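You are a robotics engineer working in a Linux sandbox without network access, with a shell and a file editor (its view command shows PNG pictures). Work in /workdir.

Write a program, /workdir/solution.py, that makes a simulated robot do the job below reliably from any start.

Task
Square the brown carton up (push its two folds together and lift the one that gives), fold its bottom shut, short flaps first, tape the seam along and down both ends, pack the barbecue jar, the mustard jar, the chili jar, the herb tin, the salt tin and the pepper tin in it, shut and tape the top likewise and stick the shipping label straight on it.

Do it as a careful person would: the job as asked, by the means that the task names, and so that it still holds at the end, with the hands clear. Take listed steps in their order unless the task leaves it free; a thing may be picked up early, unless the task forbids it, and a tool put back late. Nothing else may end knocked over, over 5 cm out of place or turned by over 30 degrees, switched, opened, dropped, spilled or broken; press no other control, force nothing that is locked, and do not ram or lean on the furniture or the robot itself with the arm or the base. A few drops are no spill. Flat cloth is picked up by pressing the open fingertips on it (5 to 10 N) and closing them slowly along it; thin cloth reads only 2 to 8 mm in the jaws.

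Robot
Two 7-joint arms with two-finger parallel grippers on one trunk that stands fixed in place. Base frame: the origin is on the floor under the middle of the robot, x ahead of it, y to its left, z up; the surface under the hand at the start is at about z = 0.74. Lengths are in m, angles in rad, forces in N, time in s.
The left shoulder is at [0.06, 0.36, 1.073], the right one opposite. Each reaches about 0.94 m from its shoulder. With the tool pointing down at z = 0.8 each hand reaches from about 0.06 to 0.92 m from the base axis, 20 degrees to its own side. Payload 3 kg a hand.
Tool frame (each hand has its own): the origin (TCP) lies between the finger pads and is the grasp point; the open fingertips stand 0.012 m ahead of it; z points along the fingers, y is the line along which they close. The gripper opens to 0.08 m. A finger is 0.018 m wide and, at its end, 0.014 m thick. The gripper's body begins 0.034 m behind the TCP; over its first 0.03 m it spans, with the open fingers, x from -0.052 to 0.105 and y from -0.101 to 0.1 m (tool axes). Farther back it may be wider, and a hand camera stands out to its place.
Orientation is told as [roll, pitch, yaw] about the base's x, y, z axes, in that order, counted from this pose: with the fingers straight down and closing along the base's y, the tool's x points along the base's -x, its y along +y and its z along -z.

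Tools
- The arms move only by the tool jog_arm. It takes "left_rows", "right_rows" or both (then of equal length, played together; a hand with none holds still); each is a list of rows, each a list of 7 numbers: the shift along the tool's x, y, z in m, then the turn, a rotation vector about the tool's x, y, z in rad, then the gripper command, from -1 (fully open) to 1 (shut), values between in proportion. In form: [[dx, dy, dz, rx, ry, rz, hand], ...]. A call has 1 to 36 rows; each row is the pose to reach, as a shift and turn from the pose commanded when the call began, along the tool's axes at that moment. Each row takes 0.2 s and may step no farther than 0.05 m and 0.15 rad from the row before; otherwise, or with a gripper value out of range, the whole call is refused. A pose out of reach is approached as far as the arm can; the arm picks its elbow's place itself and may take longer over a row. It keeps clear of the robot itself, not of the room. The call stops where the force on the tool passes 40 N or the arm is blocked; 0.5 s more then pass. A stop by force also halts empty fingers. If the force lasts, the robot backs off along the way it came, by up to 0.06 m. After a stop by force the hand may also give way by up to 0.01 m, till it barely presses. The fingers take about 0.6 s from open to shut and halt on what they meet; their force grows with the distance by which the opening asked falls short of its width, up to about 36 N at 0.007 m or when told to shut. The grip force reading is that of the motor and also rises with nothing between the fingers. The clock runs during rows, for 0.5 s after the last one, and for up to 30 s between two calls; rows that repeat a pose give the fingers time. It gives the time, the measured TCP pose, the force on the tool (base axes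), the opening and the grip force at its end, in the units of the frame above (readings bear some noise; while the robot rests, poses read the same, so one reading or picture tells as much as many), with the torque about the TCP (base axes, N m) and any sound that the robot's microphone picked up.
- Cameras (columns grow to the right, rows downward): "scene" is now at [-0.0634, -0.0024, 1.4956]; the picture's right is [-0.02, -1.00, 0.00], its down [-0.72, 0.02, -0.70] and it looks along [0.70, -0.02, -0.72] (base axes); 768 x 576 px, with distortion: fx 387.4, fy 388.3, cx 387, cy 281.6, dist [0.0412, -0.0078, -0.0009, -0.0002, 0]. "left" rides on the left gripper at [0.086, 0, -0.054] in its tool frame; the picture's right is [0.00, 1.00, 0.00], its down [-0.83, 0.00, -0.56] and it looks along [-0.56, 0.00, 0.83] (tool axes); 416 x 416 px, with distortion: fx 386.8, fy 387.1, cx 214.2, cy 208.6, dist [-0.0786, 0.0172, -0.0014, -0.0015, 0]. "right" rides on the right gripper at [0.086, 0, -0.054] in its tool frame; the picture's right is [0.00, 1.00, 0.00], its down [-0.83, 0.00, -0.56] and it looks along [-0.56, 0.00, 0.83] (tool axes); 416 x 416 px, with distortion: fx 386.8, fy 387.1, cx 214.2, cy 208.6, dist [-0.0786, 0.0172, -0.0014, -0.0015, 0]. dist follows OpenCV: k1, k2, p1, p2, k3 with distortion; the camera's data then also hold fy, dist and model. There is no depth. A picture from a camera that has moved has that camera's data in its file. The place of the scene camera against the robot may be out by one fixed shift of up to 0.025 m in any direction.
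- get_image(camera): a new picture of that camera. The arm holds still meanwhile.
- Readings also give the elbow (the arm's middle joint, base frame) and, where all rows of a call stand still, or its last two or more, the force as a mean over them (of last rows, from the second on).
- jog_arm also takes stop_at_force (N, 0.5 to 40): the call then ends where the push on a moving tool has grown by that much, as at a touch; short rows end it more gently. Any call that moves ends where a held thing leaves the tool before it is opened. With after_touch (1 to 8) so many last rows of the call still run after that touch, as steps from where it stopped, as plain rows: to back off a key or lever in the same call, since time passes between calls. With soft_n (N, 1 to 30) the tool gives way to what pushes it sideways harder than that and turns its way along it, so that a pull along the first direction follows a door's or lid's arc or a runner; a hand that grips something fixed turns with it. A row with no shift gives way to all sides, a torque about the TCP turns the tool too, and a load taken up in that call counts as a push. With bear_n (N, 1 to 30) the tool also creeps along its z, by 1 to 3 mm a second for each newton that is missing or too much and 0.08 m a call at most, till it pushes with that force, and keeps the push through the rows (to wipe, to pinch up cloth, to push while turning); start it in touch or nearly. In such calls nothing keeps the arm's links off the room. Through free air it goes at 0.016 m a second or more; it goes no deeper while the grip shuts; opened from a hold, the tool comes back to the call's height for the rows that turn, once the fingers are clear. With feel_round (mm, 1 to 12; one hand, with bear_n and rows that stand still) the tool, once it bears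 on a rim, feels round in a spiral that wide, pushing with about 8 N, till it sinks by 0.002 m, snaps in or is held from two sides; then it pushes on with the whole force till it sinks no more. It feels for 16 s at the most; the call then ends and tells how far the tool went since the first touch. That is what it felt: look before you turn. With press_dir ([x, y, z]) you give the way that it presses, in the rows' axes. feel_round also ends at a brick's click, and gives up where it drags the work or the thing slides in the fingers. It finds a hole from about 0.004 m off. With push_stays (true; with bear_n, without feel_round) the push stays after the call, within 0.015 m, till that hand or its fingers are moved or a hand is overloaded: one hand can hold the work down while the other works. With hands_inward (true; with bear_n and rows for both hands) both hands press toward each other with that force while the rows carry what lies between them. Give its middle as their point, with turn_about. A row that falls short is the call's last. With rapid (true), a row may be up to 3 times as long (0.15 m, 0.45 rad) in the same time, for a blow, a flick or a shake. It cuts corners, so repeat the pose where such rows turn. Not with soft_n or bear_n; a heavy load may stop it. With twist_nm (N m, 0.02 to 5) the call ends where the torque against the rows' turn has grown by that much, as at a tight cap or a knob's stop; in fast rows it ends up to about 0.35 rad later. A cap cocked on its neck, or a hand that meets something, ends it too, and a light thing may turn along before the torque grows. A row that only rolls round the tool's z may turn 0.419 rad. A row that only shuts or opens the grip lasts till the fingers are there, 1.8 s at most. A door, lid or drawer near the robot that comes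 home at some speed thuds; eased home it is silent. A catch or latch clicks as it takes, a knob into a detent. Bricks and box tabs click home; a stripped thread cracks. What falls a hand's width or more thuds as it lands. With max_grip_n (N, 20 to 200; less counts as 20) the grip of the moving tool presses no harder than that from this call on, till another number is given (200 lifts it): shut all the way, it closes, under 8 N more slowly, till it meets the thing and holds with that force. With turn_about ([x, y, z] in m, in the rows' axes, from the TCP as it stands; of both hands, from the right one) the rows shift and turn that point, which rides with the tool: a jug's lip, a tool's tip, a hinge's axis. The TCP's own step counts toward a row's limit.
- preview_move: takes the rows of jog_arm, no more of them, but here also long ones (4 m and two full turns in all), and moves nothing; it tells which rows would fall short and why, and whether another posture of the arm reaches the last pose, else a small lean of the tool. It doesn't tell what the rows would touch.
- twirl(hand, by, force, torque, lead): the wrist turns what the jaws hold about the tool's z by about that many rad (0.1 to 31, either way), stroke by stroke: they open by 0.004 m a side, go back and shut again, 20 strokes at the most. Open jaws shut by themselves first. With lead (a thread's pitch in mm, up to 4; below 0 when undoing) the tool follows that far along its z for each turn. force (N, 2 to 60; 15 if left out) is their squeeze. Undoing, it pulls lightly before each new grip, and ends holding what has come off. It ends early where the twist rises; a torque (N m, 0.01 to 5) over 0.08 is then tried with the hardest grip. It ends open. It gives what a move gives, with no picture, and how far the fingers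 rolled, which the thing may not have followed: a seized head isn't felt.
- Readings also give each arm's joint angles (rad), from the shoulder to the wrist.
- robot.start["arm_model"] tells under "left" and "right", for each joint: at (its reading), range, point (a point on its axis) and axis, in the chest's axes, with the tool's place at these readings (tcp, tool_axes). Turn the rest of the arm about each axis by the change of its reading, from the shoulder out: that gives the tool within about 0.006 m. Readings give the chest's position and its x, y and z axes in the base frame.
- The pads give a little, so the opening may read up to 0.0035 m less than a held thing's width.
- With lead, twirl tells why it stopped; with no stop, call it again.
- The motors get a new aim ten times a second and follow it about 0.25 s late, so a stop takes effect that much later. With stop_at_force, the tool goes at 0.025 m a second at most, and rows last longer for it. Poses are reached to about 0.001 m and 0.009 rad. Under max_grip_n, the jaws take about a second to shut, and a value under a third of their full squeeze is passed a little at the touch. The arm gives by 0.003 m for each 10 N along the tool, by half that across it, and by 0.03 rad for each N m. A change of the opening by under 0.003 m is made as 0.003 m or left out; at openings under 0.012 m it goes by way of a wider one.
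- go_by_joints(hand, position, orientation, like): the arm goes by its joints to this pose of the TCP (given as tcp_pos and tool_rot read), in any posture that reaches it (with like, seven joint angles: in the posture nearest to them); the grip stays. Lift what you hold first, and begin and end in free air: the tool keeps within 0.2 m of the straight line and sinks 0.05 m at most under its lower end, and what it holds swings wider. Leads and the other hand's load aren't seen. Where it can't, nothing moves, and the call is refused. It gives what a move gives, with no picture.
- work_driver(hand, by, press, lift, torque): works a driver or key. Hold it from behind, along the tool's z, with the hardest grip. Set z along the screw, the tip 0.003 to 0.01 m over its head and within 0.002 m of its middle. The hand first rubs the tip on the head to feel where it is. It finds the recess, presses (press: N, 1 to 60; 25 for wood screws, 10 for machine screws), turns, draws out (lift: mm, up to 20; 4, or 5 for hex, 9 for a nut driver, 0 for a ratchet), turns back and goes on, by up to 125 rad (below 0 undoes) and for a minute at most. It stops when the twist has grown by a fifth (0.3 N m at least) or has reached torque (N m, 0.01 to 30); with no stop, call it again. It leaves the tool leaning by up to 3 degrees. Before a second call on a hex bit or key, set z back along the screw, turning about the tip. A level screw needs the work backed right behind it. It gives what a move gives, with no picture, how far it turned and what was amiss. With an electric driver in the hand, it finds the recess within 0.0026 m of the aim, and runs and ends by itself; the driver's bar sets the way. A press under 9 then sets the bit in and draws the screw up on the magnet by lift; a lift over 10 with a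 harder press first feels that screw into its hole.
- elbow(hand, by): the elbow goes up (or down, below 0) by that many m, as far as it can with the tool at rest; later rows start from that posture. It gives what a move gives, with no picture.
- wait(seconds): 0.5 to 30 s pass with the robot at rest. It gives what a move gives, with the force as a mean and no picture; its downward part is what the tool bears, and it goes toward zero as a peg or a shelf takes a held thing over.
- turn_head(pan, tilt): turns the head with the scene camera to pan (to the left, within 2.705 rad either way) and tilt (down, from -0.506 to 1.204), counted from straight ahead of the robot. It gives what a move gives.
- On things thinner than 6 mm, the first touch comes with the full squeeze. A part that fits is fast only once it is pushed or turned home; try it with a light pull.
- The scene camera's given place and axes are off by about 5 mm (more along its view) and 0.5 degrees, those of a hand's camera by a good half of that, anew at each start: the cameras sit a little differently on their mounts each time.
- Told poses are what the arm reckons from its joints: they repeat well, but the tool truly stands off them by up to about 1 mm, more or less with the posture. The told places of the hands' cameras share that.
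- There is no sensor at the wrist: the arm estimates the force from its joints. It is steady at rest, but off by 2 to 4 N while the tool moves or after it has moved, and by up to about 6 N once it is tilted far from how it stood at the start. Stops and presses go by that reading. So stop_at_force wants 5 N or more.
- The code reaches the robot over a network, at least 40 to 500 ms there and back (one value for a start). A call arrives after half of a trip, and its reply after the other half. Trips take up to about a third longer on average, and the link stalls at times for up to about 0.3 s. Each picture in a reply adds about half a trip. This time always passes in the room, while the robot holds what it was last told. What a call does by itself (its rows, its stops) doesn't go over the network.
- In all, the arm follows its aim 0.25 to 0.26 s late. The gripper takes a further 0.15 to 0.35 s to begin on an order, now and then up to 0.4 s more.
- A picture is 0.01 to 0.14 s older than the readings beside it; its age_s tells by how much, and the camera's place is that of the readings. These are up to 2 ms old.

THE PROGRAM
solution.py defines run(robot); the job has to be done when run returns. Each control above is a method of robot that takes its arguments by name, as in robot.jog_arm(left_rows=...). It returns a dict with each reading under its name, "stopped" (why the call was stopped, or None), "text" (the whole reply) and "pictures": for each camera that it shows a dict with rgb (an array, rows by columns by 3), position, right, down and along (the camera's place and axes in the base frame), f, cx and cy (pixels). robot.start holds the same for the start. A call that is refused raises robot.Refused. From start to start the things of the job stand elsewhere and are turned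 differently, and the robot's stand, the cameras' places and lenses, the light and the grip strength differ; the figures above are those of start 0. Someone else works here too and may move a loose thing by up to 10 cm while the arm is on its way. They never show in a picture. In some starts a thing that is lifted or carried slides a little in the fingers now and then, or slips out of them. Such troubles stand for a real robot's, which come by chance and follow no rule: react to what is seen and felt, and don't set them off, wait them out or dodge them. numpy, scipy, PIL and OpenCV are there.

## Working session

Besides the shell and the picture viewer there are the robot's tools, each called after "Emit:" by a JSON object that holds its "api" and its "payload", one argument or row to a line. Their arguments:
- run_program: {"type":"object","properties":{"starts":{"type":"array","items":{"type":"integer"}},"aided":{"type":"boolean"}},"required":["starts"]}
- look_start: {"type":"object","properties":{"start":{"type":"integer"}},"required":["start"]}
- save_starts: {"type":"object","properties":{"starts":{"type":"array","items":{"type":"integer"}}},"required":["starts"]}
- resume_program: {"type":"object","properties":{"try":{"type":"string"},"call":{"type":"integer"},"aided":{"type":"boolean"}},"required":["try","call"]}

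Start 0 reads:
clock: 0.0
left_tcp_pos: [0.3955, 0.3506, 1.0185]
left_tool_rot: [0.0, 0.0, 0.0]
left_contact_force: [0.0, 0.0, 0.0]
left_torque: [0.0, 0.0, 0.0]
left_grip_width: 0.08
left_finger_force: 0.1
left_joint angles: [-0.045, -0.613, 0.075, 2.794, 0.052, 0.96, -0.014]
left_elbow: [-0.0541, 0.3488, 1.3791]
right_tcp_pos: [0.5288, -0.1137, 1.1159]
right_tool_rot: [0.0, 0.0, 0.0]
right_contact_force: [0.0, 0.0, 0.0]
right_torque: [0.0, 0.0, 0.0]
right_grip_width: 0.08
right_finger_force: 0.0
right_joint angles: [0.393, -0.086, 0.087, 2.051, 0.009, 1.175, 0.478]
right_elbow: [0.1081, -0.3319, 1.395]
chest position: [-0.0, -0.0001, 1.073]
chest axes: [[1.0, -0.0002, 0.0], [0.0002, 1.0, 0.0], [0.0, 0.0, 1.0]]
head pan, tilt: [-0.024, 0.798]
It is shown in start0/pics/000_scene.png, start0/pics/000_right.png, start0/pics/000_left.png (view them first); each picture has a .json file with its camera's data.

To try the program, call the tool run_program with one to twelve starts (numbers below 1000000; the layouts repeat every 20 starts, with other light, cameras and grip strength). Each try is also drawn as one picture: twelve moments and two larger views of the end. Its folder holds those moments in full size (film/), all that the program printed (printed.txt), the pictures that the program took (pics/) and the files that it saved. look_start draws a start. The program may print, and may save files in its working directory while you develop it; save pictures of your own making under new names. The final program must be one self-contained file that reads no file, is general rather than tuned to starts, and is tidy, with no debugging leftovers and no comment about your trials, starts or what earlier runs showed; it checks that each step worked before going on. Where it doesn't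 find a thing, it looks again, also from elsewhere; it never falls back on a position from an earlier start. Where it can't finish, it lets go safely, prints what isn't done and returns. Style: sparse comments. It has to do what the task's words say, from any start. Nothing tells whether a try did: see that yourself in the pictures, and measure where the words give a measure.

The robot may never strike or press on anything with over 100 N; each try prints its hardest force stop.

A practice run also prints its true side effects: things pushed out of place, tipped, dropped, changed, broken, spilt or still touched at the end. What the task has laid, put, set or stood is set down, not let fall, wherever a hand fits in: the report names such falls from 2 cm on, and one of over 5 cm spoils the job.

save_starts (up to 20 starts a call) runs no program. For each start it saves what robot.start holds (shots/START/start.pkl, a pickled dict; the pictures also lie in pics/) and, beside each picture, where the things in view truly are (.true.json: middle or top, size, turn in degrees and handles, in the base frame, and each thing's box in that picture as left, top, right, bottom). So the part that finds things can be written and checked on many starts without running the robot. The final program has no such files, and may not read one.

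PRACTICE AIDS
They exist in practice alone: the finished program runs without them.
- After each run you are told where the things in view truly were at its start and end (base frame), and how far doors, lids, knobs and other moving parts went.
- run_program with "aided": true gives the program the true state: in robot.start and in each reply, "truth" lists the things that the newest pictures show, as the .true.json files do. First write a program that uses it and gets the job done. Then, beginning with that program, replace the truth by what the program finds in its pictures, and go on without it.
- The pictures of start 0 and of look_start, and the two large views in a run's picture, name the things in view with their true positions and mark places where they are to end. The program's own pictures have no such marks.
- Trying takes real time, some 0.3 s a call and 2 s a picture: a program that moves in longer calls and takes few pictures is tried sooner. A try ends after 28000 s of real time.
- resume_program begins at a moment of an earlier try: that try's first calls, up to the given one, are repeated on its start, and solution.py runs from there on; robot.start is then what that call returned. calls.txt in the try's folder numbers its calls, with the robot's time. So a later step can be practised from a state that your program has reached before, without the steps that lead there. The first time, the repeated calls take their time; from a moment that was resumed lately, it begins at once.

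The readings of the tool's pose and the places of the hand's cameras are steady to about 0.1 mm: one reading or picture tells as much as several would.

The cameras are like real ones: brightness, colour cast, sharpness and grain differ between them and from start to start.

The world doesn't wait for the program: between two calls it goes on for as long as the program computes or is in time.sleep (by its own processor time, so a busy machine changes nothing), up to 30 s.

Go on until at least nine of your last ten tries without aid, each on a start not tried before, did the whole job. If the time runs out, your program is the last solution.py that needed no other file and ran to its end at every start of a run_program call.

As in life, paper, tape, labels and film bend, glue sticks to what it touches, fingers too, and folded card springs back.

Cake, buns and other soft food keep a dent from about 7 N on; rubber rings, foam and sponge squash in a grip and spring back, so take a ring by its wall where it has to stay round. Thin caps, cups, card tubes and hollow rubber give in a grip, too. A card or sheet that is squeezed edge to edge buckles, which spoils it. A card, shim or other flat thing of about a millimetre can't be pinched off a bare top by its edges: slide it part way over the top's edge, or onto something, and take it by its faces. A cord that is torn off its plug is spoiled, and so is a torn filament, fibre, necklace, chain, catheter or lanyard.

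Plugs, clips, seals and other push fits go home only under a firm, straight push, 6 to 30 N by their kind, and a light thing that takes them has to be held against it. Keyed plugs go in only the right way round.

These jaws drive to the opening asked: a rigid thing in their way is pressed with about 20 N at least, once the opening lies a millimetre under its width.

```bash
cd /workdir; ls -laR . | head -50; nproc; free -g; python3 --version; cat start0/pics/*.json
```

```text
.:
total 16
drwxr-xr-x  4 agent agent 4096 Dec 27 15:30 .
drwxr-xr-x 22 root  root  4096 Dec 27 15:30 ..
drwxr-xr-x  2 agent agent 4096 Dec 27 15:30 pics
drwxr-xr-x  3 agent agent 4096 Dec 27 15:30 start0

./pics:
total 8
drwxr-xr-x 2 agent agent 4096 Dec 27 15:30 .
drwxr-xr-x 4 agent agent 4096 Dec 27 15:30 ..

./start0:
total 12
drwxr-xr-x 3 agent agent 4096 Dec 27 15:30 .
drwxr-xr-x 4 agent agent 4096 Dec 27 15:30 ..
drwxr-xr-x 2 agent agent 4096 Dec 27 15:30 pics

./start0/pics:
total 1084
drwxr-xr-x 2 agent agent   4096 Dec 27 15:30 .
drwxr-xr-x 3 agent agent   4096 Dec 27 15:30 ..
-rw-r--r-- 1 agent agent    274 Jan  1  1970 000_left.json
-rw-r--r-- 1 agent agent 227014 Jan  1  1970 000_left.png
-rw-r--r-- 1 agent agent    276 Jan  1  1970 000_right.json
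-rw-r--r-- 1 agent agent 248735 Jan  1  1970 000_right.png
-rw-r--r-- 1 agent agent    280 Jan  1  1970 000_scene.json
-rw-r--r-- 1 agent agent 606312 Jan  1  1970 000_scene.png
2
               total        used        free      shared  buff/cache   available
Mem:               3           0           3           0           0           3
Swap:              0           0           0
Python 3.13.15
{"position": [0.3097, 0.351, 1.0729], "right": [-0.001, 1.0, -0.001], "down": [0.8267, 0.0014, 0.5626], "along": [0.5626, -0.0004, -0.8267], "f": 386.8, "cx": 214.2, "cy": 208.6, "fy": 387.1, "dist": [-0.0786, 0.0172, -0.0014, -0.0015, 0], "model": "radial", "age_s": 0.028}{"position": [0.4431, -0.1143, 1.1703], "right": [-0.0003, 1.0, -0.0005], "down": [0.8265, 0.0004, 0.563], "along": [0.563, -0.0002, -0.8265], "f": 386.8, "cx": 214.2, "cy": 208.6, "fy": 387.1, "dist": [-0.0786, 0.0172, -0.0014, -0.0015, 0], "model": "radial", "age_s": 0.019}{"position": [-0.0634, -0.0024, 1.4956], "right": [-0.0238, -0.9997, 0.0], "down": [-0.7161, 0.017, -0.6978], "along": [0.6976, -0.0166, -0.7163], "f": 387.4, "cx": 387.0, "cy": 281.6, "fy": 388.3, "dist": [0.0412, -0.0078, -0.0009, -0.0002, 0], "model": "radial", "age_s": 0.039}
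```

View /workdir/start0/pics/000_scene.png

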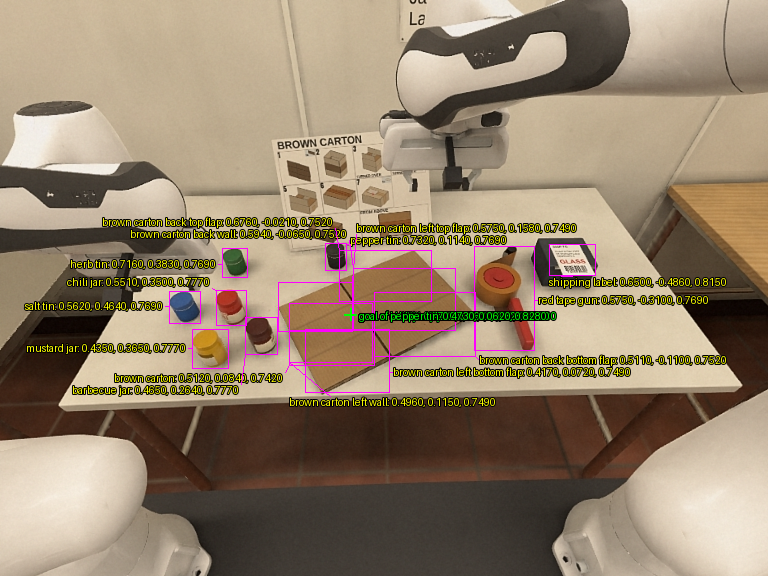

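View /workdir/start0/pics/000_left.png

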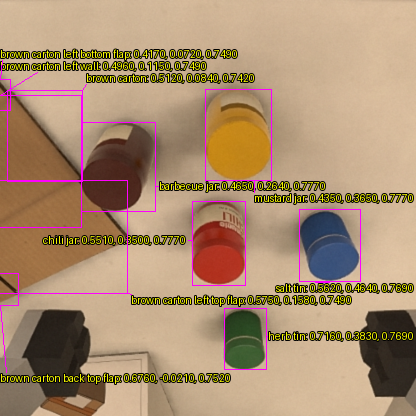

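View /workdir/start0/pics/000_right.png

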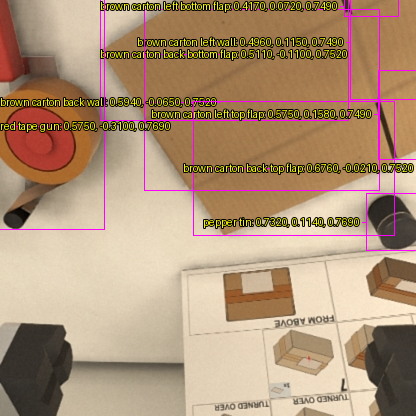

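Emit:
{"api": "save_starts", "payload": {
  "starts": [0,1,2,3,4,5,6,7,8,9,10,11,12,13,14,15,16,17,18,19]
}}

```text
shots/0: start.pkl, pics/000_scene.true.json, pics/000_right.true.json, pics/000_left.true.json
shots/1: start.pkl, pics/000_scene.true.json, pics/000_right.true.json, pics/000_left.true.json
shots/2: start.pkl, pics/000_scene.true.json, pics/000_right.true.json, pics/000_left.true.json
shots/3: start.pkl, pics/000_scene.true.json, pics/000_right.true.json, pics/000_left.true.json
shots/4: start.pkl, pics/000_scene.true.json, pics/000_right.true.json, pics/000_left.true.json
shots/5: start.pkl, pics/000_scene.true.json, pics/000_right.true.json, pics/000_left.true.json
shots/6: start.pkl, pics/000_scene.true.json, pics/000_right.true.json, pics/000_left.true.json
shots/7: start.pkl, pics/000_scene.true.json, pics/000_right.true.json, pics/000_left.true.json
shots/8: start.pkl, pics/000_scene.true.json, pics/000_right.true.json, pics/000_left.true.json
shots/9: start.pkl, pics/000_scene.true.json, pics/000_right.true.json, pics/000_left.true.json
shots/10: start.pkl, pics/000_scene.true.json, pics/000_right.true.json, pics/000_left.true.json
shots/11: start.pkl, pics/000_scene.true.json, pics/000_right.true.json, pics/000_left.true.json
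shots/12: start.pkl, pics/000_scene.true.json, pics/000_right.true.json, pics/000_left.true.json
shots/13: start.pkl, pics/000_scene.true.json, pics/000_right.true.json, pics/000_left.true.json
shots/14: start.pkl, pics/000_scene.true.json, pics/000_right.true.json, pics/000_left.true.json
shots/15: start.pkl, pics/000_scene.true.json, pics/000_right.true.json, pics/000_left.true.json
shots/16: start.pkl, pics/000_scene.true.json, pics/000_right.true.json, pics/000_left.true.json
shots/17: start.pkl, pics/000_scene.true.json, pics/000_right.true.json, pics/000_left.true.json
shots/18: start.pkl, pics/000_scene.true.json, pics/000_right.true.json, pics/000_left.true.json
shots/19: start.pkl, pics/000_scene.true.json, pics/000_right.true.json, pics/000_left.true.json
```

Emit:
{"api": "look_start", "payload": {
  "start": 1
}}

```text
clock: 0.0
left_tcp_pos: [0.5344, 0.4037, 1.0213]
left_tool_rot: [0.0, 0.0, 0.0]
left_contact_force: [0.0, 0.0, 0.0]
left_torque: [0.0, 0.0, 0.0]
left_grip_width: 0.0801
left_finger_force: 0.1
left_joint angles: [-0.112, -0.152, 0.019, 2.381, 0.003, 0.913, -0.094]
left_elbow: [0.0941, 0.3621, 1.3978]
right_tcp_pos: [0.4795, -0.0728, 1.0254]
right_tool_rot: [0.0, 0.0, 0.0]
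right_contact_force: [0.0, 0.0, 0.0]
right_torque: [0.0, 0.0, 0.0]
right_grip_width: 0.0801
right_finger_force: 0.0
right_joint angles: [0.52, -0.063, 0.079, 2.269, 0.007, 0.935, 0.595]
right_elbow: [0.1101, -0.3239, 1.3941]
chest position: [-0.0002, -0.0, 1.0729]
chest axes: [[1.0, -0.0002, 0.0], [0.0002, 1.0, 0.0], [0.0, 0.0, 1.0]]
head pan, tilt: [-0.127, 0.883]
pictures: runs/002_start1/pics/000_scene.png, runs/002_start1/pics/000_right.png, runs/002_start1/pics/000_left.png
```

```bash
cd /workdir; ls -R shots/0 runs; cat shots/0/pics/000_scene.true.json; echo; python3 -c "
import pickle
d=pickle.load(open('shots/0/start.pkl','rb'))
for k,v in d.items():
    if k=='pictures':
        for c,p in v.items(): print(c,{a:(b.shape if a=='rgb' else b) for a,b in p.items()})
    else: print(k,':',v)
"; pip list 2>/dev/null
```

```text
runs:
002_start1

runs/002_start1:
pics

runs/002_start1/pics:
000_left.json
000_left.png
000_right.json
000_right.png
000_scene.json
000_scene.png

shots/0:
pics
start.pkl

shots/0/pics:
000_left.json
000_left.png
000_left.true.json
000_right.json
000_right.png
000_right.true.json
000_scene.json
000_scene.png
000_scene.true.json
{"time_s": 0.0, "things": [{"name": "brown carton", "centre": [0.512, 0.084, 0.742], "size": [0.24, 0.101, 0.004], "yaw": -61.0, "tilt": 0, "foot_top_z": [0.74, 0.743], "box": [289, 330, 374, 365]}, {"name": "barbecue jar", "centre": [0.465, 0.264, 0.777], "size": [0.052, 0.052, 0.074], "yaw": 22.0, "tilt": 0, "foot_top_z": [0.74, 0.814], "box": [245, 317, 277, 354]}, {"name": "brown carton inside", "top": [0.473, 0.062, 0.828], "size": [0.228, 0.158], "yaw": -61.0}, {"name": "mustard jar", "centre": [0.435, 0.365, 0.777], "size": [0.052, 0.052, 0.074], "yaw": 168.0, "tilt": 0, "foot_top_z": [0.74, 0.814], "box": [192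, 329, 228, 368]}, {"name": "chili jar", "centre": [0.551, 0.35, 0.777], "size": [0.052, 0.052, 0.074], "yaw": -133.0, "tilt": 0, "foot_top_z": [0.74, 0.814], "box": [216, 290, 246, 325]}, {"name": "herb tin", "centre": [0.716, 0.383, 0.769], "size": [0.05, 0.05, 0.058], "yaw": 56.0, "tilt": 0, "foot_top_z": [0.74, 0.798], "box": [222, 248, 247, 277]}, {"name": "salt tin", "centre": [0.562, 0.464, 0.769], "size": [0.05, 0.05, 0.058], "yaw": 70.0, "tilt": 0, "foot_top_z": [0.74, 0.798], "box": [169, 291, 200, 323]}, {"name": "pepper tin", "centre": [0.732, 0.114, 0.769], "size": [0.05, 0.05, 0.058], "yaw": 121.0, "tilt": 0, "foot_top_z": [0.74, 0.798], "box": [325, 243, 346, 270]}, {"name": "shipping label", "centre": [0.65, -0.486, 0.815], "size": [0.076, 0.114, 0.0], "yaw": -91.0, "tilt": 0, "foot_top_z": [0.814, 0.816], "box": [549, 244, 595, 275]}, {"name": "brown carton back bottom flap", "centre": [0.511, -0.11, 0.752], "handles": [[0.499, -0.161, 0.752]], "moves": "turns", "axis": [0.48, -0.88, 0.0], "pivot": [0.549, -0.09, 0.752], "now": 0.0, "shut_open": [90.0, 0.0], "box": [374, 292, 475, 356]}, {"name": "brown carton left wall", "centre": [0.496, 0.115, 0.749], "moves": "turns", "axis": [-0.88, -0.48, 0.0], "pivot": [0.536, 0.04, 0.75], "now": 2.0, "shut_open": [90.0, 0.0], "box": [289, 303, 372, 362]}, {"name": "brown carton back wall", "centre": [0.594, -0.065, 0.752], "moves": "turns", "axis": [-0.88, -0.48, 0.0], "pivot": [0.651, -0.171, 0.75], "now": 178.0, "shut_open": [90.0, 0.0], "box": [353, 268, 455, 330]}, {"name": "brown carton left top flap", "centre": [0.575, 0.158, 0.749], "handles": [[0.605, 0.174, 0.749]], "moves": "turns", "axis": [-0.48, 0.88, -0.03], "pivot": [0.537, 0.137, 0.749], "now": 0.0, "shut_open": [90.0, 0.0], "box": [278, 282, 352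, 331]}, {"name": "brown carton left bottom flap", "centre": [0.417, 0.072, 0.749], "handles": [[0.399, 0.031, 0.75]], "moves": "turns", "axis": [0.48, -0.88, 0.03], "pivot": [0.455, 0.092, 0.749], "now": 0.0, "shut_open": [90.0, 0.0], "box": [305, 329, 389, 392]}, {"name": "red tape gun", "centre": [0.575, -0.31, 0.769], "size": [0.307, 0.125, 0.058], "yaw": 0.0, "tilt": 0, "foot_top_z": [0.74, 0.798], "handles": [[0.481, -0.328, 0.769]], "box": [474, 246, 534, 350]}, {"name": "brown carton back top flap", "centre": [0.676, -0.021, 0.752], "handles": [[0.707, -0.004, 0.752]], "moves": "turns", "axis": [-0.48, 0.88, 0.0], "pivot": [0.638, -0.041, 0.752], "now": 0.0, "shut_open": [90.0, 0.0], "box": [339, 250, 431, 301]}]}
stopped : None
text : clock: 0.0
left_tcp_pos: [0.3955, 0.3506, 1.0185]
left_tool_rot: [0.0, 0.0, 0.0]
left_contact_force: [0.0, 0.0, 0.0]
left_torque: [0.0, 0.0, 0.0]
left_grip_width: 0.08
left_finger_force: 0.1
left_joint angles: [-0.045, -0.613, 0.075, 2.794, 0.052, 0.96, -0.014]
left_elbow: [-0.0541, 0.3488, 1.3791]
right_tcp_pos: [0.5288, -0.1137, 1.1159]
right_tool_rot: [0.0, 0.0, 0.0]
right_contact_force: [0.0, 0.0, 0.0]
right_torque: [0.0, 0.0, 0.0]
right_grip_width: 0.08
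right_finger_force: 0.0
right_joint angles: [0.393, -0.086, 0.087, 2.051, 0.009, 1.175, 0.478]
right_elbow: [0.1081, -0.3319, 1.395]
chest position: [-0.0, -0.0001, 1.073]
chest axes: [[1.0, -0.0002, 0.0], [0.0002, 1.0, 0.0], [0.0, 0.0, 1.0]]
head pan, tilt: [-0.024, 0.798]
clock : 0.0
left_tcp_pos : [0.3955, 0.3506, 1.0185]
left_tool_rot : [0.0, 0.0, 0.0]
left_contact_force : [0.0, 0.0, 0.0]
left_torque : [0.0, 0.0, 0.0]
left_grip_width : 0.08
left_finger_force : 0.1
left_joint angles : [-0.045, -0.613, 0.075, 2.794, 0.052, 0.96, -0.014]
left_elbow : [-0.0541, 0.3488, 1.3791]
right_tcp_pos : [0.5288, -0.1137, 1.1159]
right_tool_rot : [0.0, 0.0, 0.0]
right_contact_force : [0.0, 0.0, 0.0]
right_torque : [0.0, 0.0, 0.0]
right_grip_width : 0.08
right_finger_force : 0.0
right_joint angles : [0.393, -0.086, 0.087, 2.051, 0.009, 1.175, 0.478]
right_elbow : [0.1081, -0.3319, 1.395]
chest position : [-0.0, -0.0001, 1.073]
chest axes : [[1.0, -0.0002, 0.0], [0.0002, 1.0, 0.0], [0.0, 0.0, 1.0]]
head pan, tilt : [-0.024, 0.798]
scene {'position': array([-0.0634, -0.0024,  1.4956]), 'right': array([-0.0238, -0.9997,  0.    ]), 'down': array([-0.7161,  0.017 , -0.6978]), 'along': array([ 0.6976, -0.0166, -0.7163]), 'f': 387.4, 'cx': 387.0, 'cy': 281.6, 'fy': 388.3, 'dist': array([ 0.0412, -0.0078, -0.0009, -0.0002,  0.    ]), 'model': 'radial', 'age_s': 0.039, 'rgb': (576, 768, 3)}
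right {'position': array([ 0.4431, -0.1143,  1.1703]), 'right': array([-3.e-04,  1.e+00, -5.e-04]), 'down': array([8.265e-01, 4.000e-04, 5.630e-01]), 'along': array([ 5.630e-01, -2.000e-04, -8.265e-01]), 'f': 386.8, 'cx': 214.2, 'cy': 208.6, 'fy': 387.1, 'dist': array([-0.0786,  0.0172, -0.0014, -0.0015,  0.    ]), 'model': 'radial', 'age_s': 0.019, 'rgb': (416, 416, 3)}
left {'position': array([0.3097, 0.351 , 1.0729]), 'right': array([-0.001,  1.   , -0.001]), 'down': array([0.8267, 0.0014, 0.5626]), 'along': array([ 5.626e-01, -4.000e-04, -8.267e-01]), 'f': 386.8, 'cx': 214.2, 'cy': 208.6, 'fy': 387.1, 'dist': array([-0.0786,  0.0172, -0.0014, -0.0015,  0.    ]), 'model': 'radial', 'age_s': 0.028, 'rgb': (416, 416, 3)}
arm_model : {'left': {'at': [-0.04485, -0.61226, 0.07435, 2.79445, 0.05253, 0.95923, -0.01361], 'range': [[-2.86234, 2.86234], [-1.72788, 1.72788], [-2.86234, 2.86234], [0.10472, 3.03687], [-2.86234, 2.86234], [-0.57596, 3.12414], [-3.64774, 2.07694]], 'point': [[0.06, 0.36, 0.0], [0.06, 0.36, 0.0], [-0.1214, 0.3518, 0.2586], [-0.0539, 0.3487, 0.3059], [0.3077, 0.3495, 0.1527], [0.3077, 0.3495, 0.1527], [0.3957, 0.3508, 0.0456]], 'axis': [[0.0, 0.0, -1.0], [-0.0449, 0.999, 0.0], [0.5742, 0.0258, -0.8183], [0.0159, 0.999, 0.0427], [-0.8184, -0.0115, 0.5746], [-0.0143, 0.9999, -0.0003], [0.0006, 0.0003, 1.0]], 'slides': [False, False, False, False, False, False, False], 'tcp': [0.3956, 0.3507, -0.0544], 'tool_axes': [[-1.0, -0.0007, 0.0006], [-0.0007, 1.0, -0.0003], [-0.0006, -0.0003, -1.0]]}, 'right': {'at': [0.39322, -0.085, 0.08779, 2.05163, 0.00803, 1.17461, 0.47735], 'range': [[-2.86234, 2.86234], [-1.72788, 1.72788], [-2.86234, 2.86234], [0.10472, 3.03687], [-2.86234, 2.86234], [-0.57596, 3.12414], [-3.64774, 2.07694]], 'point': [[0.06, -0.36, 0.0],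 [0.06, -0.36, 0.0], [0.0352, -0.3703, 0.3149], [0.1081, -0.3322, 0.3218], [0.4507, -0.1542, 0.2498], [0.4507, -0.1542, 0.2498], [0.5289, -0.1137, 0.1428]], 'axis': [[0.0, 0.0, 1.0], [-0.3832, 0.9237, 0.0], [-0.0784, -0.0325, 0.9964], [-0.4624, 0.8867, -0.0074], [0.8193, 0.424, -0.3859], [-0.4596, 0.8881, 0.0], [0.0001, 0.0001, -1.0]], 'slides': [False, False, False, False, False, False, False], 'tcp': [0.5289, -0.1137, 0.0428], 'tool_axes': [[-1.0, -0.0002, -0.0001], [-0.0002, 1.0, 0.0001], [0.0001, 0.0001, -1.0]]}}
```

View /workdir/runs/002_start1/pics/000_scene.png

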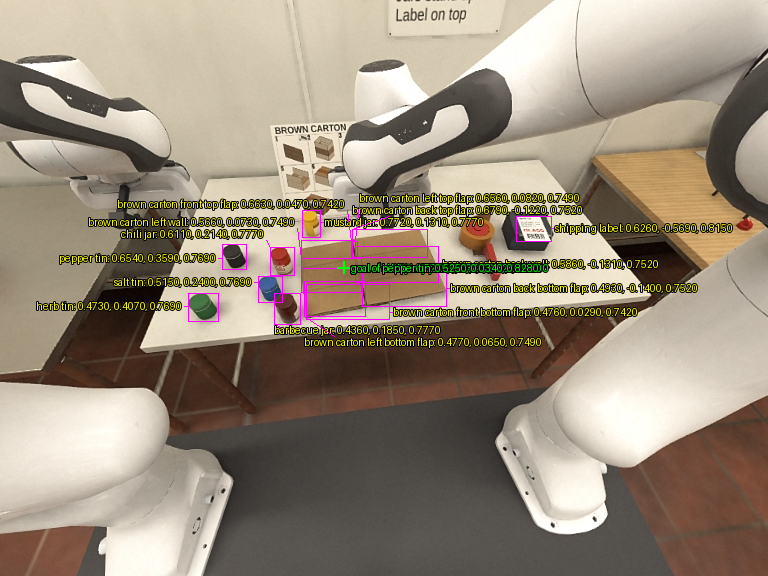

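```bash
cd /workdir; mkdir -p tools v; cat > tools/montage.py <<'E'
import sys
from PIL import Image, ImageDraw
def montage(files, out, cols=3, scale=1.0, crop=None, labels=True):
    ims=[Image.open(f).convert('RGB') if isinstance(f,str) else f for f in files]
    if crop: ims=[i.crop(crop) for i in ims]
    ims=[i.resize((int(i.width*scale),int(i.height*scale)),Image.LANCZOS) for i in ims]
    w=max(i.width for i in ims);h=max(i.height for i in ims)
    rows=(len(ims)+cols-1)//cols
    M=Image.new('RGB',(w*cols,h*rows))
    for k,i in enumerate(ims):
        M.paste(i,((k%cols)*w,(k//cols)*h))
        if labels and isinstance(files[k],str):
            ImageDraw.Draw(M).text(((k%cols)*w+3,(k//cols)*h+3),files[k][-28:],fill=(255,255,0))
    M.save(out)
if __name__=='__main__':
    out=sys.argv[1];cols=int(sys.argv[2]);sc=float(sys.argv[3])
    montage(sys.argv[4:],out,cols,sc)
E
python3 -c "
import sys; sys.path.insert(0,'tools')
from montage import montage
montage([f'shots/{i}/pics/000_scene.png' for i in range(20)],'v/all.png',4,0.7,(60,100,740,440))
"
python3 - <<'E'
import json
for i in range(20):
    th={}
    for c in ['scene','left','right']:
        for t in json.load(open(f'/workdir/shots/{i}/pics/000_{c}.true.json'))['things']: th[t['name']]=t
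    s=f'{i}: '
    for n in ['brown carton','red tape gun','shipping label']:
        t=th.get(n); s+= f"{n[-6:]} {t['centre']} y{t['yaw']} {t['size']}| " if t else n+' none| '
    print(s)
    print('     ',[(n[:4],th[n]['centre'][:2]) for n in th if 'jar' in n or 'tin' in n], [n for n in th if not ('jar' in n or 'tin' in n or 'carton' in n or 'tape' in n or 'label' in n)])
E
```

```text
0: carton [0.512, 0.084, 0.742] y-61.0 [0.24, 0.101, 0.004]| pe gun [0.575, -0.31, 0.769] y0.0 [0.307, 0.125, 0.058]|  label [0.65, -0.486, 0.815] y-91.0 [0.076, 0.114, 0.0]| 
      [('barb', [0.465, 0.264]), ('must', [0.435, 0.365]), ('chil', [0.551, 0.35]), ('herb', [0.716, 0.383]), ('salt', [0.562, 0.464]), ('pepp', [0.732, 0.114])] []
1: brown carton none| red tape gun none|  label [0.626, -0.569, 0.815] y-99.0 [0.076, 0.114, 0.0]| 
      [('barb', [0.436, 0.185]), ('must', [0.772, 0.131]), ('chil', [0.611, 0.214]), ('herb', [0.473, 0.407]), ('salt', [0.515, 0.24]), ('pepp', [0.654, 0.359])] []
2: carton [0.535, 0.135, 0.742] y-90.0 [0.24, 0.101, 0.004]| red tape gun none|  label [0.61, -0.41, 0.815] y-90.0 [0.076, 0.114, 0.0]| 
      [('barb', [0.67, 0.317]), ('must', [0.725, 0.414]), ('chil', [0.518, 0.335]), ('herb', [0.463, 0.454]), ('salt', [0.589, 0.512]), ('pepp', [0.72, 0.122])] []
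3: brown carton none| red tape gun none|  label [0.66, -0.41, 0.815] y-90.0 [0.076, 0.114, 0.0]| 
      [('barb', [0.417, 0.307]), ('must', [0.588, 0.349]), ('chil', [0.678, 0.365]), ('herb', [0.502, 0.483]), ('salt', [0.583, 0.492]), ('pepp', [0.663, 0.483])] []
4: carton [0.585, 0.035, 0.742] y-90.0 [0.24, 0.101, 0.004]| pe gun [0.584, -0.361, 0.769] y10.0 [0.307, 0.125, 0.058]|  label [0.66, -0.51, 0.815] y-90.0 [0.076, 0.114, 0.0]| 
      [('barb', [0.671, 0.405]), ('must', [0.768, 0.135]), ('chil', [0.772, -0.035]), ('herb', [0.582, 0.281]), ('salt', [0.483, 0.392]), ('pepp', [0.716, 0.299])] []
5: brown carton none| red tape gun none|  label [0.56, -0.56, 0.815] y-90.0 [0.076, 0.114, 0.0]| 
      [('barb', [0.557, 0.36]), ('must', [0.566, 0.267]), ('chil', [0.673, 0.063]), ('herb', [0.639, 0.19]), ('salt', [0.486, 0.218]), ('pepp', [0.64, 0.307])] []
6: carton [0.677, 0.0, 0.742] y-98.0 [0.24, 0.101, 0.004]| red tape gun none|  label [0.583, -0.546, 0.815] y-60.0 [0.076, 0.114, 0.0]| 
      [('barb', [0.647, 0.296]), ('must', [0.597, 0.207]), ('chil', [0.825, 0.217]), ('herb', [0.637, 0.394]), ('salt', [0.496, 0.239]), ('pepp', [0.733, 0.369])] []
7: carton [0.635, 0.035, 0.742] y-90.0 [0.24, 0.101, 0.004]| red tape gun none|  label [0.71, -0.51, 0.815] y-90.0 [0.076, 0.114, 0.0]| 
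      [('barb', [0.475, 0.208]), ('must', [0.526, 0.408]), ('chil', [0.788, 0.212]), ('herb', [0.491, 0.33]), ('salt', [0.621, 0.337]), ('pepp', [0.824, 0.04])] []
8: brown carton none| pe gun [0.548, -0.378, 0.769] y12.0 [0.307, 0.125, 0.058]|  label [0.498, -0.589, 0.815] y-74.0 [0.076, 0.114, 0.0]| 
      [('barb', [0.366, 0.253]), ('must', [0.423, 0.34]), ('chil', [0.671, -0.009]), ('herb', [0.561, 0.23]), ('salt', [0.477, 0.199]), ('pepp', [0.637, 0.271])] ['leaflet']
9: brown carton none| red tape gun none|  label [0.446, -0.664, 0.815] y-80.0 [0.076, 0.114, 0.0]| 
      [('barb', [0.346, 0.117]), ('must', [0.543, 0.105]), ('chil', [0.432, 0.271]), ('herb', [0.453, 0.141]), ('salt', [0.535, 0.269]), ('pepp', [0.612, 0.3])] ['leaflet']
10: carton [0.585, 0.085, 0.742] y-90.0 [0.24, 0.101, 0.004]| red tape gun none|  label [0.66, -0.46, 0.815] y-90.0 [0.076, 0.114, 0.0]| 
      [('barb', [0.595, 0.448]), ('must', [0.58, 0.275]), ('chil', [0.697, 0.26]), ('herb', [0.433, 0.273]), ('salt', [0.523, 0.354]), ('pepp', [0.748, 0.397])] []
11: brown carton none| red tape gun none|  label [0.437, -0.573, 0.815] y-99.0 [0.076, 0.114, 0.0]| 
      [('barb', [0.346, 0.262]), ('must', [0.427, 0.173]), ('chil', [0.569, 0.246]), ('herb', [0.301, 0.145]), ('salt', [0.552, 0.141]), ('pepp', [0.481, 0.309])] ['leaflet']
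12: carton [0.478, -0.029, 0.742] y-83.0 [0.24, 0.101, 0.004]| pe gun [0.589, -0.385, 0.769] y1.0 [0.307, 0.125, 0.058]|  label [0.642, -0.609, 0.815] y-66.0 [0.076, 0.114, 0.0]| 
      [('barb', [0.399, 0.165]), ('must', [0.573, 0.185]), ('chil', [0.7, 0.163]), ('herb', [0.477, 0.249]), ('salt', [0.397, 0.329]), ('pepp', [0.691, 0.295])] []
13: carton [0.535, 0.035, 0.742] y-90.0 [0.24, 0.101, 0.004]| pe gun [0.534, -0.361, 0.769] y10.0 [0.307, 0.125, 0.058]|  label [0.61, -0.51, 0.815] y-90.0 [0.076, 0.114, 0.0]| 
      [('barb', [0.431, 0.277]), ('must', [0.53, 0.225]), ('chil', [0.545, 0.374]), ('herb', [0.649, 0.406]), ('salt', [0.711, 0.189]), ('pepp', [0.705, 0.038])] []
14: carton [0.585, -0.015, 0.742] y-90.0 [0.24, 0.101, 0.004]| pe gun [0.584, -0.411, 0.769] y10.0 [0.307, 0.125, 0.058]|  label [0.66, -0.56, 0.815] y-90.0 [0.076, 0.114, 0.0]| 
      [('barb', [0.466, 0.218]), ('must', [0.626, 0.269]), ('chil', [0.675, 0.175]), ('herb', [0.422, 0.307]), ('salt', [0.524, 0.304]), ('pepp', [0.72, 0.274])] []
15: carton [0.45, 0.113, 0.742] y-84.0 [0.24, 0.101, 0.004]| red tape gun none|  label [0.54, -0.457, 0.815] y-98.0 [0.076, 0.114, 0.0]| 
      [('barb', [0.386, 0.314]), ('must', [0.488, 0.381]), ('chil', [0.571, 0.316]), ('herb', [0.531, 0.475]), ('salt', [0.379, 0.494]), ('pepp', [0.655, 0.199])] ['leaflet']
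16: carton [0.585, -0.015, 0.742] y-90.0 [0.24, 0.101, 0.004]| red tape gun none|  label [0.66, -0.56, 0.815] y-90.0 [0.076, 0.114, 0.0]| 
      [('barb', [0.68, 0.259]), ('must', [0.775, 0.155]), ('chil', [0.589, 0.267]), ('herb', [0.496, 0.214]), ('salt', [0.514, 0.296]), ('pepp', [0.594, 0.184])] []
17: carton [0.473, 0.074, 0.742] y-98.0 [0.24, 0.101, 0.004]| red tape gun none|  label [0.524, -0.514, 0.815] y-52.0 [0.076, 0.114, 0.0]| 
      [('barb', [0.317, 0.351]), ('must', [0.712, 0.281]), ('chil', [0.403, 0.285]), ('herb', [0.479, 0.374]), ('salt', [0.589, 0.377]), ('pepp', [0.516, 0.26])] []
18: carton [0.485, 0.135, 0.742] y-90.0 [0.24, 0.101, 0.004]| red tape gun none|  label [0.56, -0.41, 0.815] y-90.0 [0.076, 0.114, 0.0]| 
      [('barb', [0.471, 0.29]), ('must', [0.656, 0.334]), ('chil', [0.376, 0.293]), ('herb', [0.318, 0.417]), ('salt', [0.459, 0.506]), ('pepp', [0.622, 0.474])] []
19: brown carton none| pe gun [0.602, -0.307, 0.769] y-1.0 [0.307, 0.125, 0.058]|  label [0.64, -0.495, 0.815] y-91.0 [0.076, 0.114, 0.0]| 
      [('barb', [0.658, 0.303]), ('must', [0.5, 0.252]), ('chil', [0.579, 0.504]), ('herb', [0.417, 0.287]), ('salt', [0.698, 0.187]), ('pepp', [0.74, 0.285])] ['leaflet']
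```

View /workdir/v/all.png

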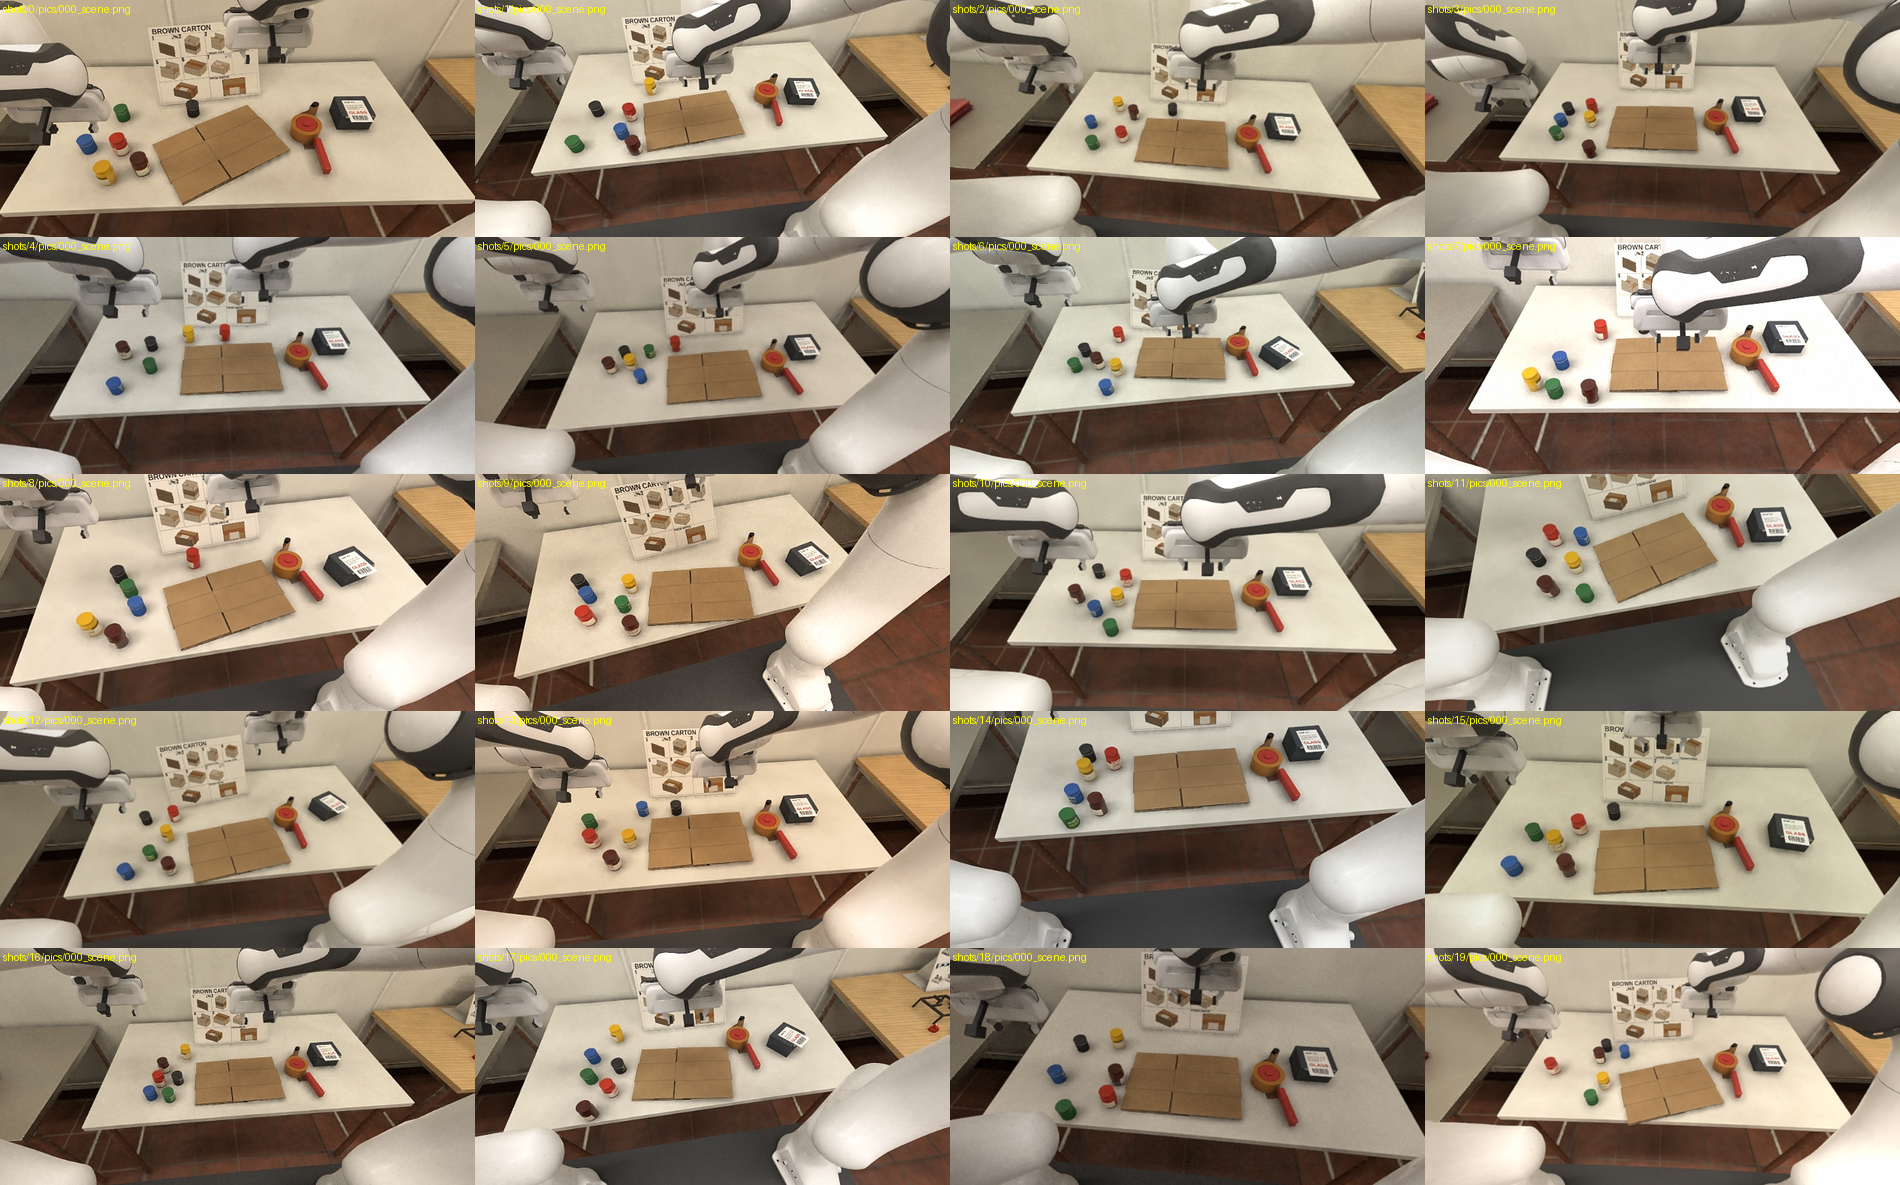

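```bash
cd /workdir; mkdir -p dev; cat > dev/lib.py <<'E'
import math
import numpy as np
import cv2
from scipy.spatial.transform import Rotation as Rot

R0 = np.diag([-1.0, 1.0, -1.0])
X, Y, Z = np.eye(3)
OPEN, SHUT = 0.08, 0.0


def vec(*a):
    return np.array(a, float)


def unit(v):
    v = np.asarray(v, float)
    return v / np.linalg.norm(v)


def turn(axis, angle):
    return Rot.from_rotvec(unit(axis) * angle).as_matrix()


def rotvec(R):
    return Rot.from_matrix(R).as_rotvec()


def from_rpy(rpy):
    return Rot.from_euler("xyz", rpy).as_matrix() @ R0


def to_rpy(R):
    return Rot.from_matrix(R @ R0).as_euler("xyz")


def axes(z, x=None, y=None):
    z = unit(z)
    if x is not None:
        x = unit(np.asarray(x, float) - np.dot(x, z) * z)
        y = np.cross(z, x)
    else:
        y = unit(np.asarray(y, float) - np.dot(y, z) * z)
        x = np.cross(y, z)
    return np.column_stack([x, y, z])


def down(yaw=0.0):
    return turn(Z, yaw) @ R0


class Bot:
    def __init__(self, robot):
        self.r = robot
        self.last = robot.start
        self.p, self.R, self.w = {}, {}, {}
        for h in ("left", "right"):
            self.sync(h)
            self.w[h] = self.last[h + "_grip_width"]
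        self.truth = {}
        self.note(robot.start)

    def note(self, rep):
        if "left_tcp_pos" in rep:
            self.last = rep
        for t in rep.get("truth") or []:
            self.truth[t["name"]] = t
        return rep

    def pos(self, h):
        return np.array(self.last[h + "_tcp_pos"], float)

    def rot(self, h):
        return from_rpy(self.last[h + "_tool_rot"])

    def force(self, h):
        return np.array(self.last[h + "_contact_force"], float)

    def width(self, h):
        return self.last[h + "_grip_width"]

    def sync(self, h):
        self.p[h], self.R[h] = self.pos(h), self.rot(h)

    def picture(self, cam):
        return self.note(self.r.get_image(camera=cam))["pictures"][cam]

    def play(self, paths, **kw):
        """paths: hand -> list of (p, R, width), one a row."""
        n = max(len(v) for v in paths.values())
        paths = {h: list(v) + [v[-1]] * (n - len(v)) for h, v in paths.items()}
        for i in range(0, n, 36):
            rows = {}
            for h, path in paths.items():
                p0, Rc = self.p[h], self.R[h]
                rows[h + "_rows"] = [
                    [*map(float, Rc.T @ (p - p0)), *map(float, rotvec(Rc.T @ R)), float(np.clip(1 - w / 0.04, -1, 1))]
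                    for p, R, w in path[i:i + 36]]
            rep = self.note(self.r.jog_arm(**rows, **kw))
            for h, path in paths.items():
                self.p[h], self.R[h], self.w[h] = path[i:i + 36][-1]
            if rep["stopped"]:
                for h in paths:
                    self.sync(h)
                break
        return rep

    def line(self, h, way, step=0.04, ang=0.13):
        p0, Rs, w0 = self.p[h], self.R[h], self.w[h]
        out = []
        for wp in way:
            p, R, w = (list(wp) + [None, None])[:3]
            p = p0 if p is None else np.asarray(p, float)
            R = Rs if R is None else R
            w = w0 if w is None else w
            rv = rotvec(Rs.T @ R)
            n = max(1, math.ceil(np.linalg.norm(p - p0) / step), math.ceil(np.linalg.norm(rv) / ang))
            for k in range(1, n + 1):
                out.append((p0 + (p - p0) * k / n, Rs @ Rot.from_rotvec(rv * k / n).as_matrix(), w))
            p0, Rs, w0 = p, R, w
        return out

    def move(self, h, p=None, R=None, w=None, step=0.04, ang=0.13, **kw):
        return self.play({h: self.line(h, [(p, R, w)], step, ang)}, **kw)

    def path(self, h, way, step=0.04, ang=0.13, **kw):
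        return self.play({h: self.line(h, way, step, ang)}, **kw)

    def both(self, left, right, step=0.04, ang=0.13, **kw):
        return self.play({"left": self.line("left", left, step, ang), "right": self.line("right", right, step, ang)}, **kw)

    def grip(self, h, w, n=2, **kw):
        return self.play({h: [(self.p[h], self.R[h], w)] * n}, **kw)

    def joints(self, h, p, R, like=None):
        kw = {"like": list(map(float, like))} if like is not None else {}
        rep = self.note(self.r.go_by_joints(hand=h, position=list(map(float, p)), orientation=list(map(float, to_rpy(R))), **kw))
        self.sync(h)
        return rep

    def show(self, tag, hands=("left", "right")):
        np.set_printoptions(precision=4, suppress=True, linewidth=200)
        print("==", tag, "t=%.1f" % self.last["clock"], "stopped:", self.last["stopped"])
        for h in hands:
            print("  ", h, "p", self.pos(h), "err", np.round((self.pos(h) - self.p[h]) * 1000, 1), "rerr", np.round(rotvec(self.rot(h) @ self.R[h].T), 3),
                  "F", self.force(h), "T", self.last[h + "_torque"], "w", self.width(h), "gf", self.last[h + "_finger_force"], "q", self.last[h + "_joint angles"])
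        for l in self.last["text"].splitlines():
            if not l.startswith(("left_", "right_", "clock", "chest", "head")):
                print("   >", l)


CAM_AT = vec(0.086, 0, -0.054)
CAM_ALONG = unit([-0.563, 0, 0.8265])


def look_pose(target, along, dist, right):
    """Tool pose that has the hand camera look at target along `along`, picture's right = right."""
    along = unit(along)
    y = unit(np.asarray(right, float) - np.dot(right, along) * along)
    Rc = np.column_stack([np.cross(y, along), y, along])
    Rt = np.column_stack([np.cross(Y, CAM_ALONG), Y, CAM_ALONG])
    R = Rc @ Rt.T
    return np.asarray(target, float) - along * dist - R @ CAM_AT, R

E
cat > dev/e1.py <<'E'
def run(robot):
    b = Bot(robot)
    print(robot.start.keys(), [a for a in dir(robot)])
    r = b.move("right", vec(0.45, -0.35, 1.15)); print(r["text"], r.keys(), r["pictures"].keys())
    b.picture("scene")
    r = b.note(robot.turn_head(pan=-0.1, tilt=0.0)); print(r["text"])
    b.picture("scene")
    b.note(robot.turn_head(pan=0, tilt=0.8))
    # leaflet
    p, R = look_pose(vec(0.84, 0.06, 0.88), vec(1, 0, -0.55), 0.33, Y)
    b.move("right", p, R); b.show("leaf")
    b.picture("right")
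    for dy, dz in ((0.1, 0.05), (-0.08, 0.05), (-0.08,-0.05), (0.1,-0.05)):
        p, R = look_pose(vec(0.85, 0.06 + dy, 0.88 + dz), vec(1, 0, -0.5), 0.22, Y)
        b.move("right", p, R); b.show("leaf", ["right"])
        b.picture("right")
    p, R = look_pose(vec(0.575, -0.31, 0.77), -Z, 0.35, Y)
    b.move("right", p, R); b.show("gun", ["right"])
    b.picture("right")
    p, R = look_pose(vec(0.66, -0.31, 0.77), -Z, 0.2, Y)
    b.move("right", p, R); b.show("gun", ["right"])
    b.picture("right")
    p, R = look_pose(vec(0.65, -0.486, 0.81), -Z, 0.25, Y)
    b.move("right", p, R); b.show("label", ["right"])
    b.picture("right")
    print(b.truth.keys())
E
cat > mk.sh <<'E'
#!/bin/sh
cd /workdir/dev; cat lib.py "$@" > ../solution.py; python3 -m py_compile ../solution.py
E
chmod +x mk.sh; ./mk.sh e1.py
```

```text
(no output)
```

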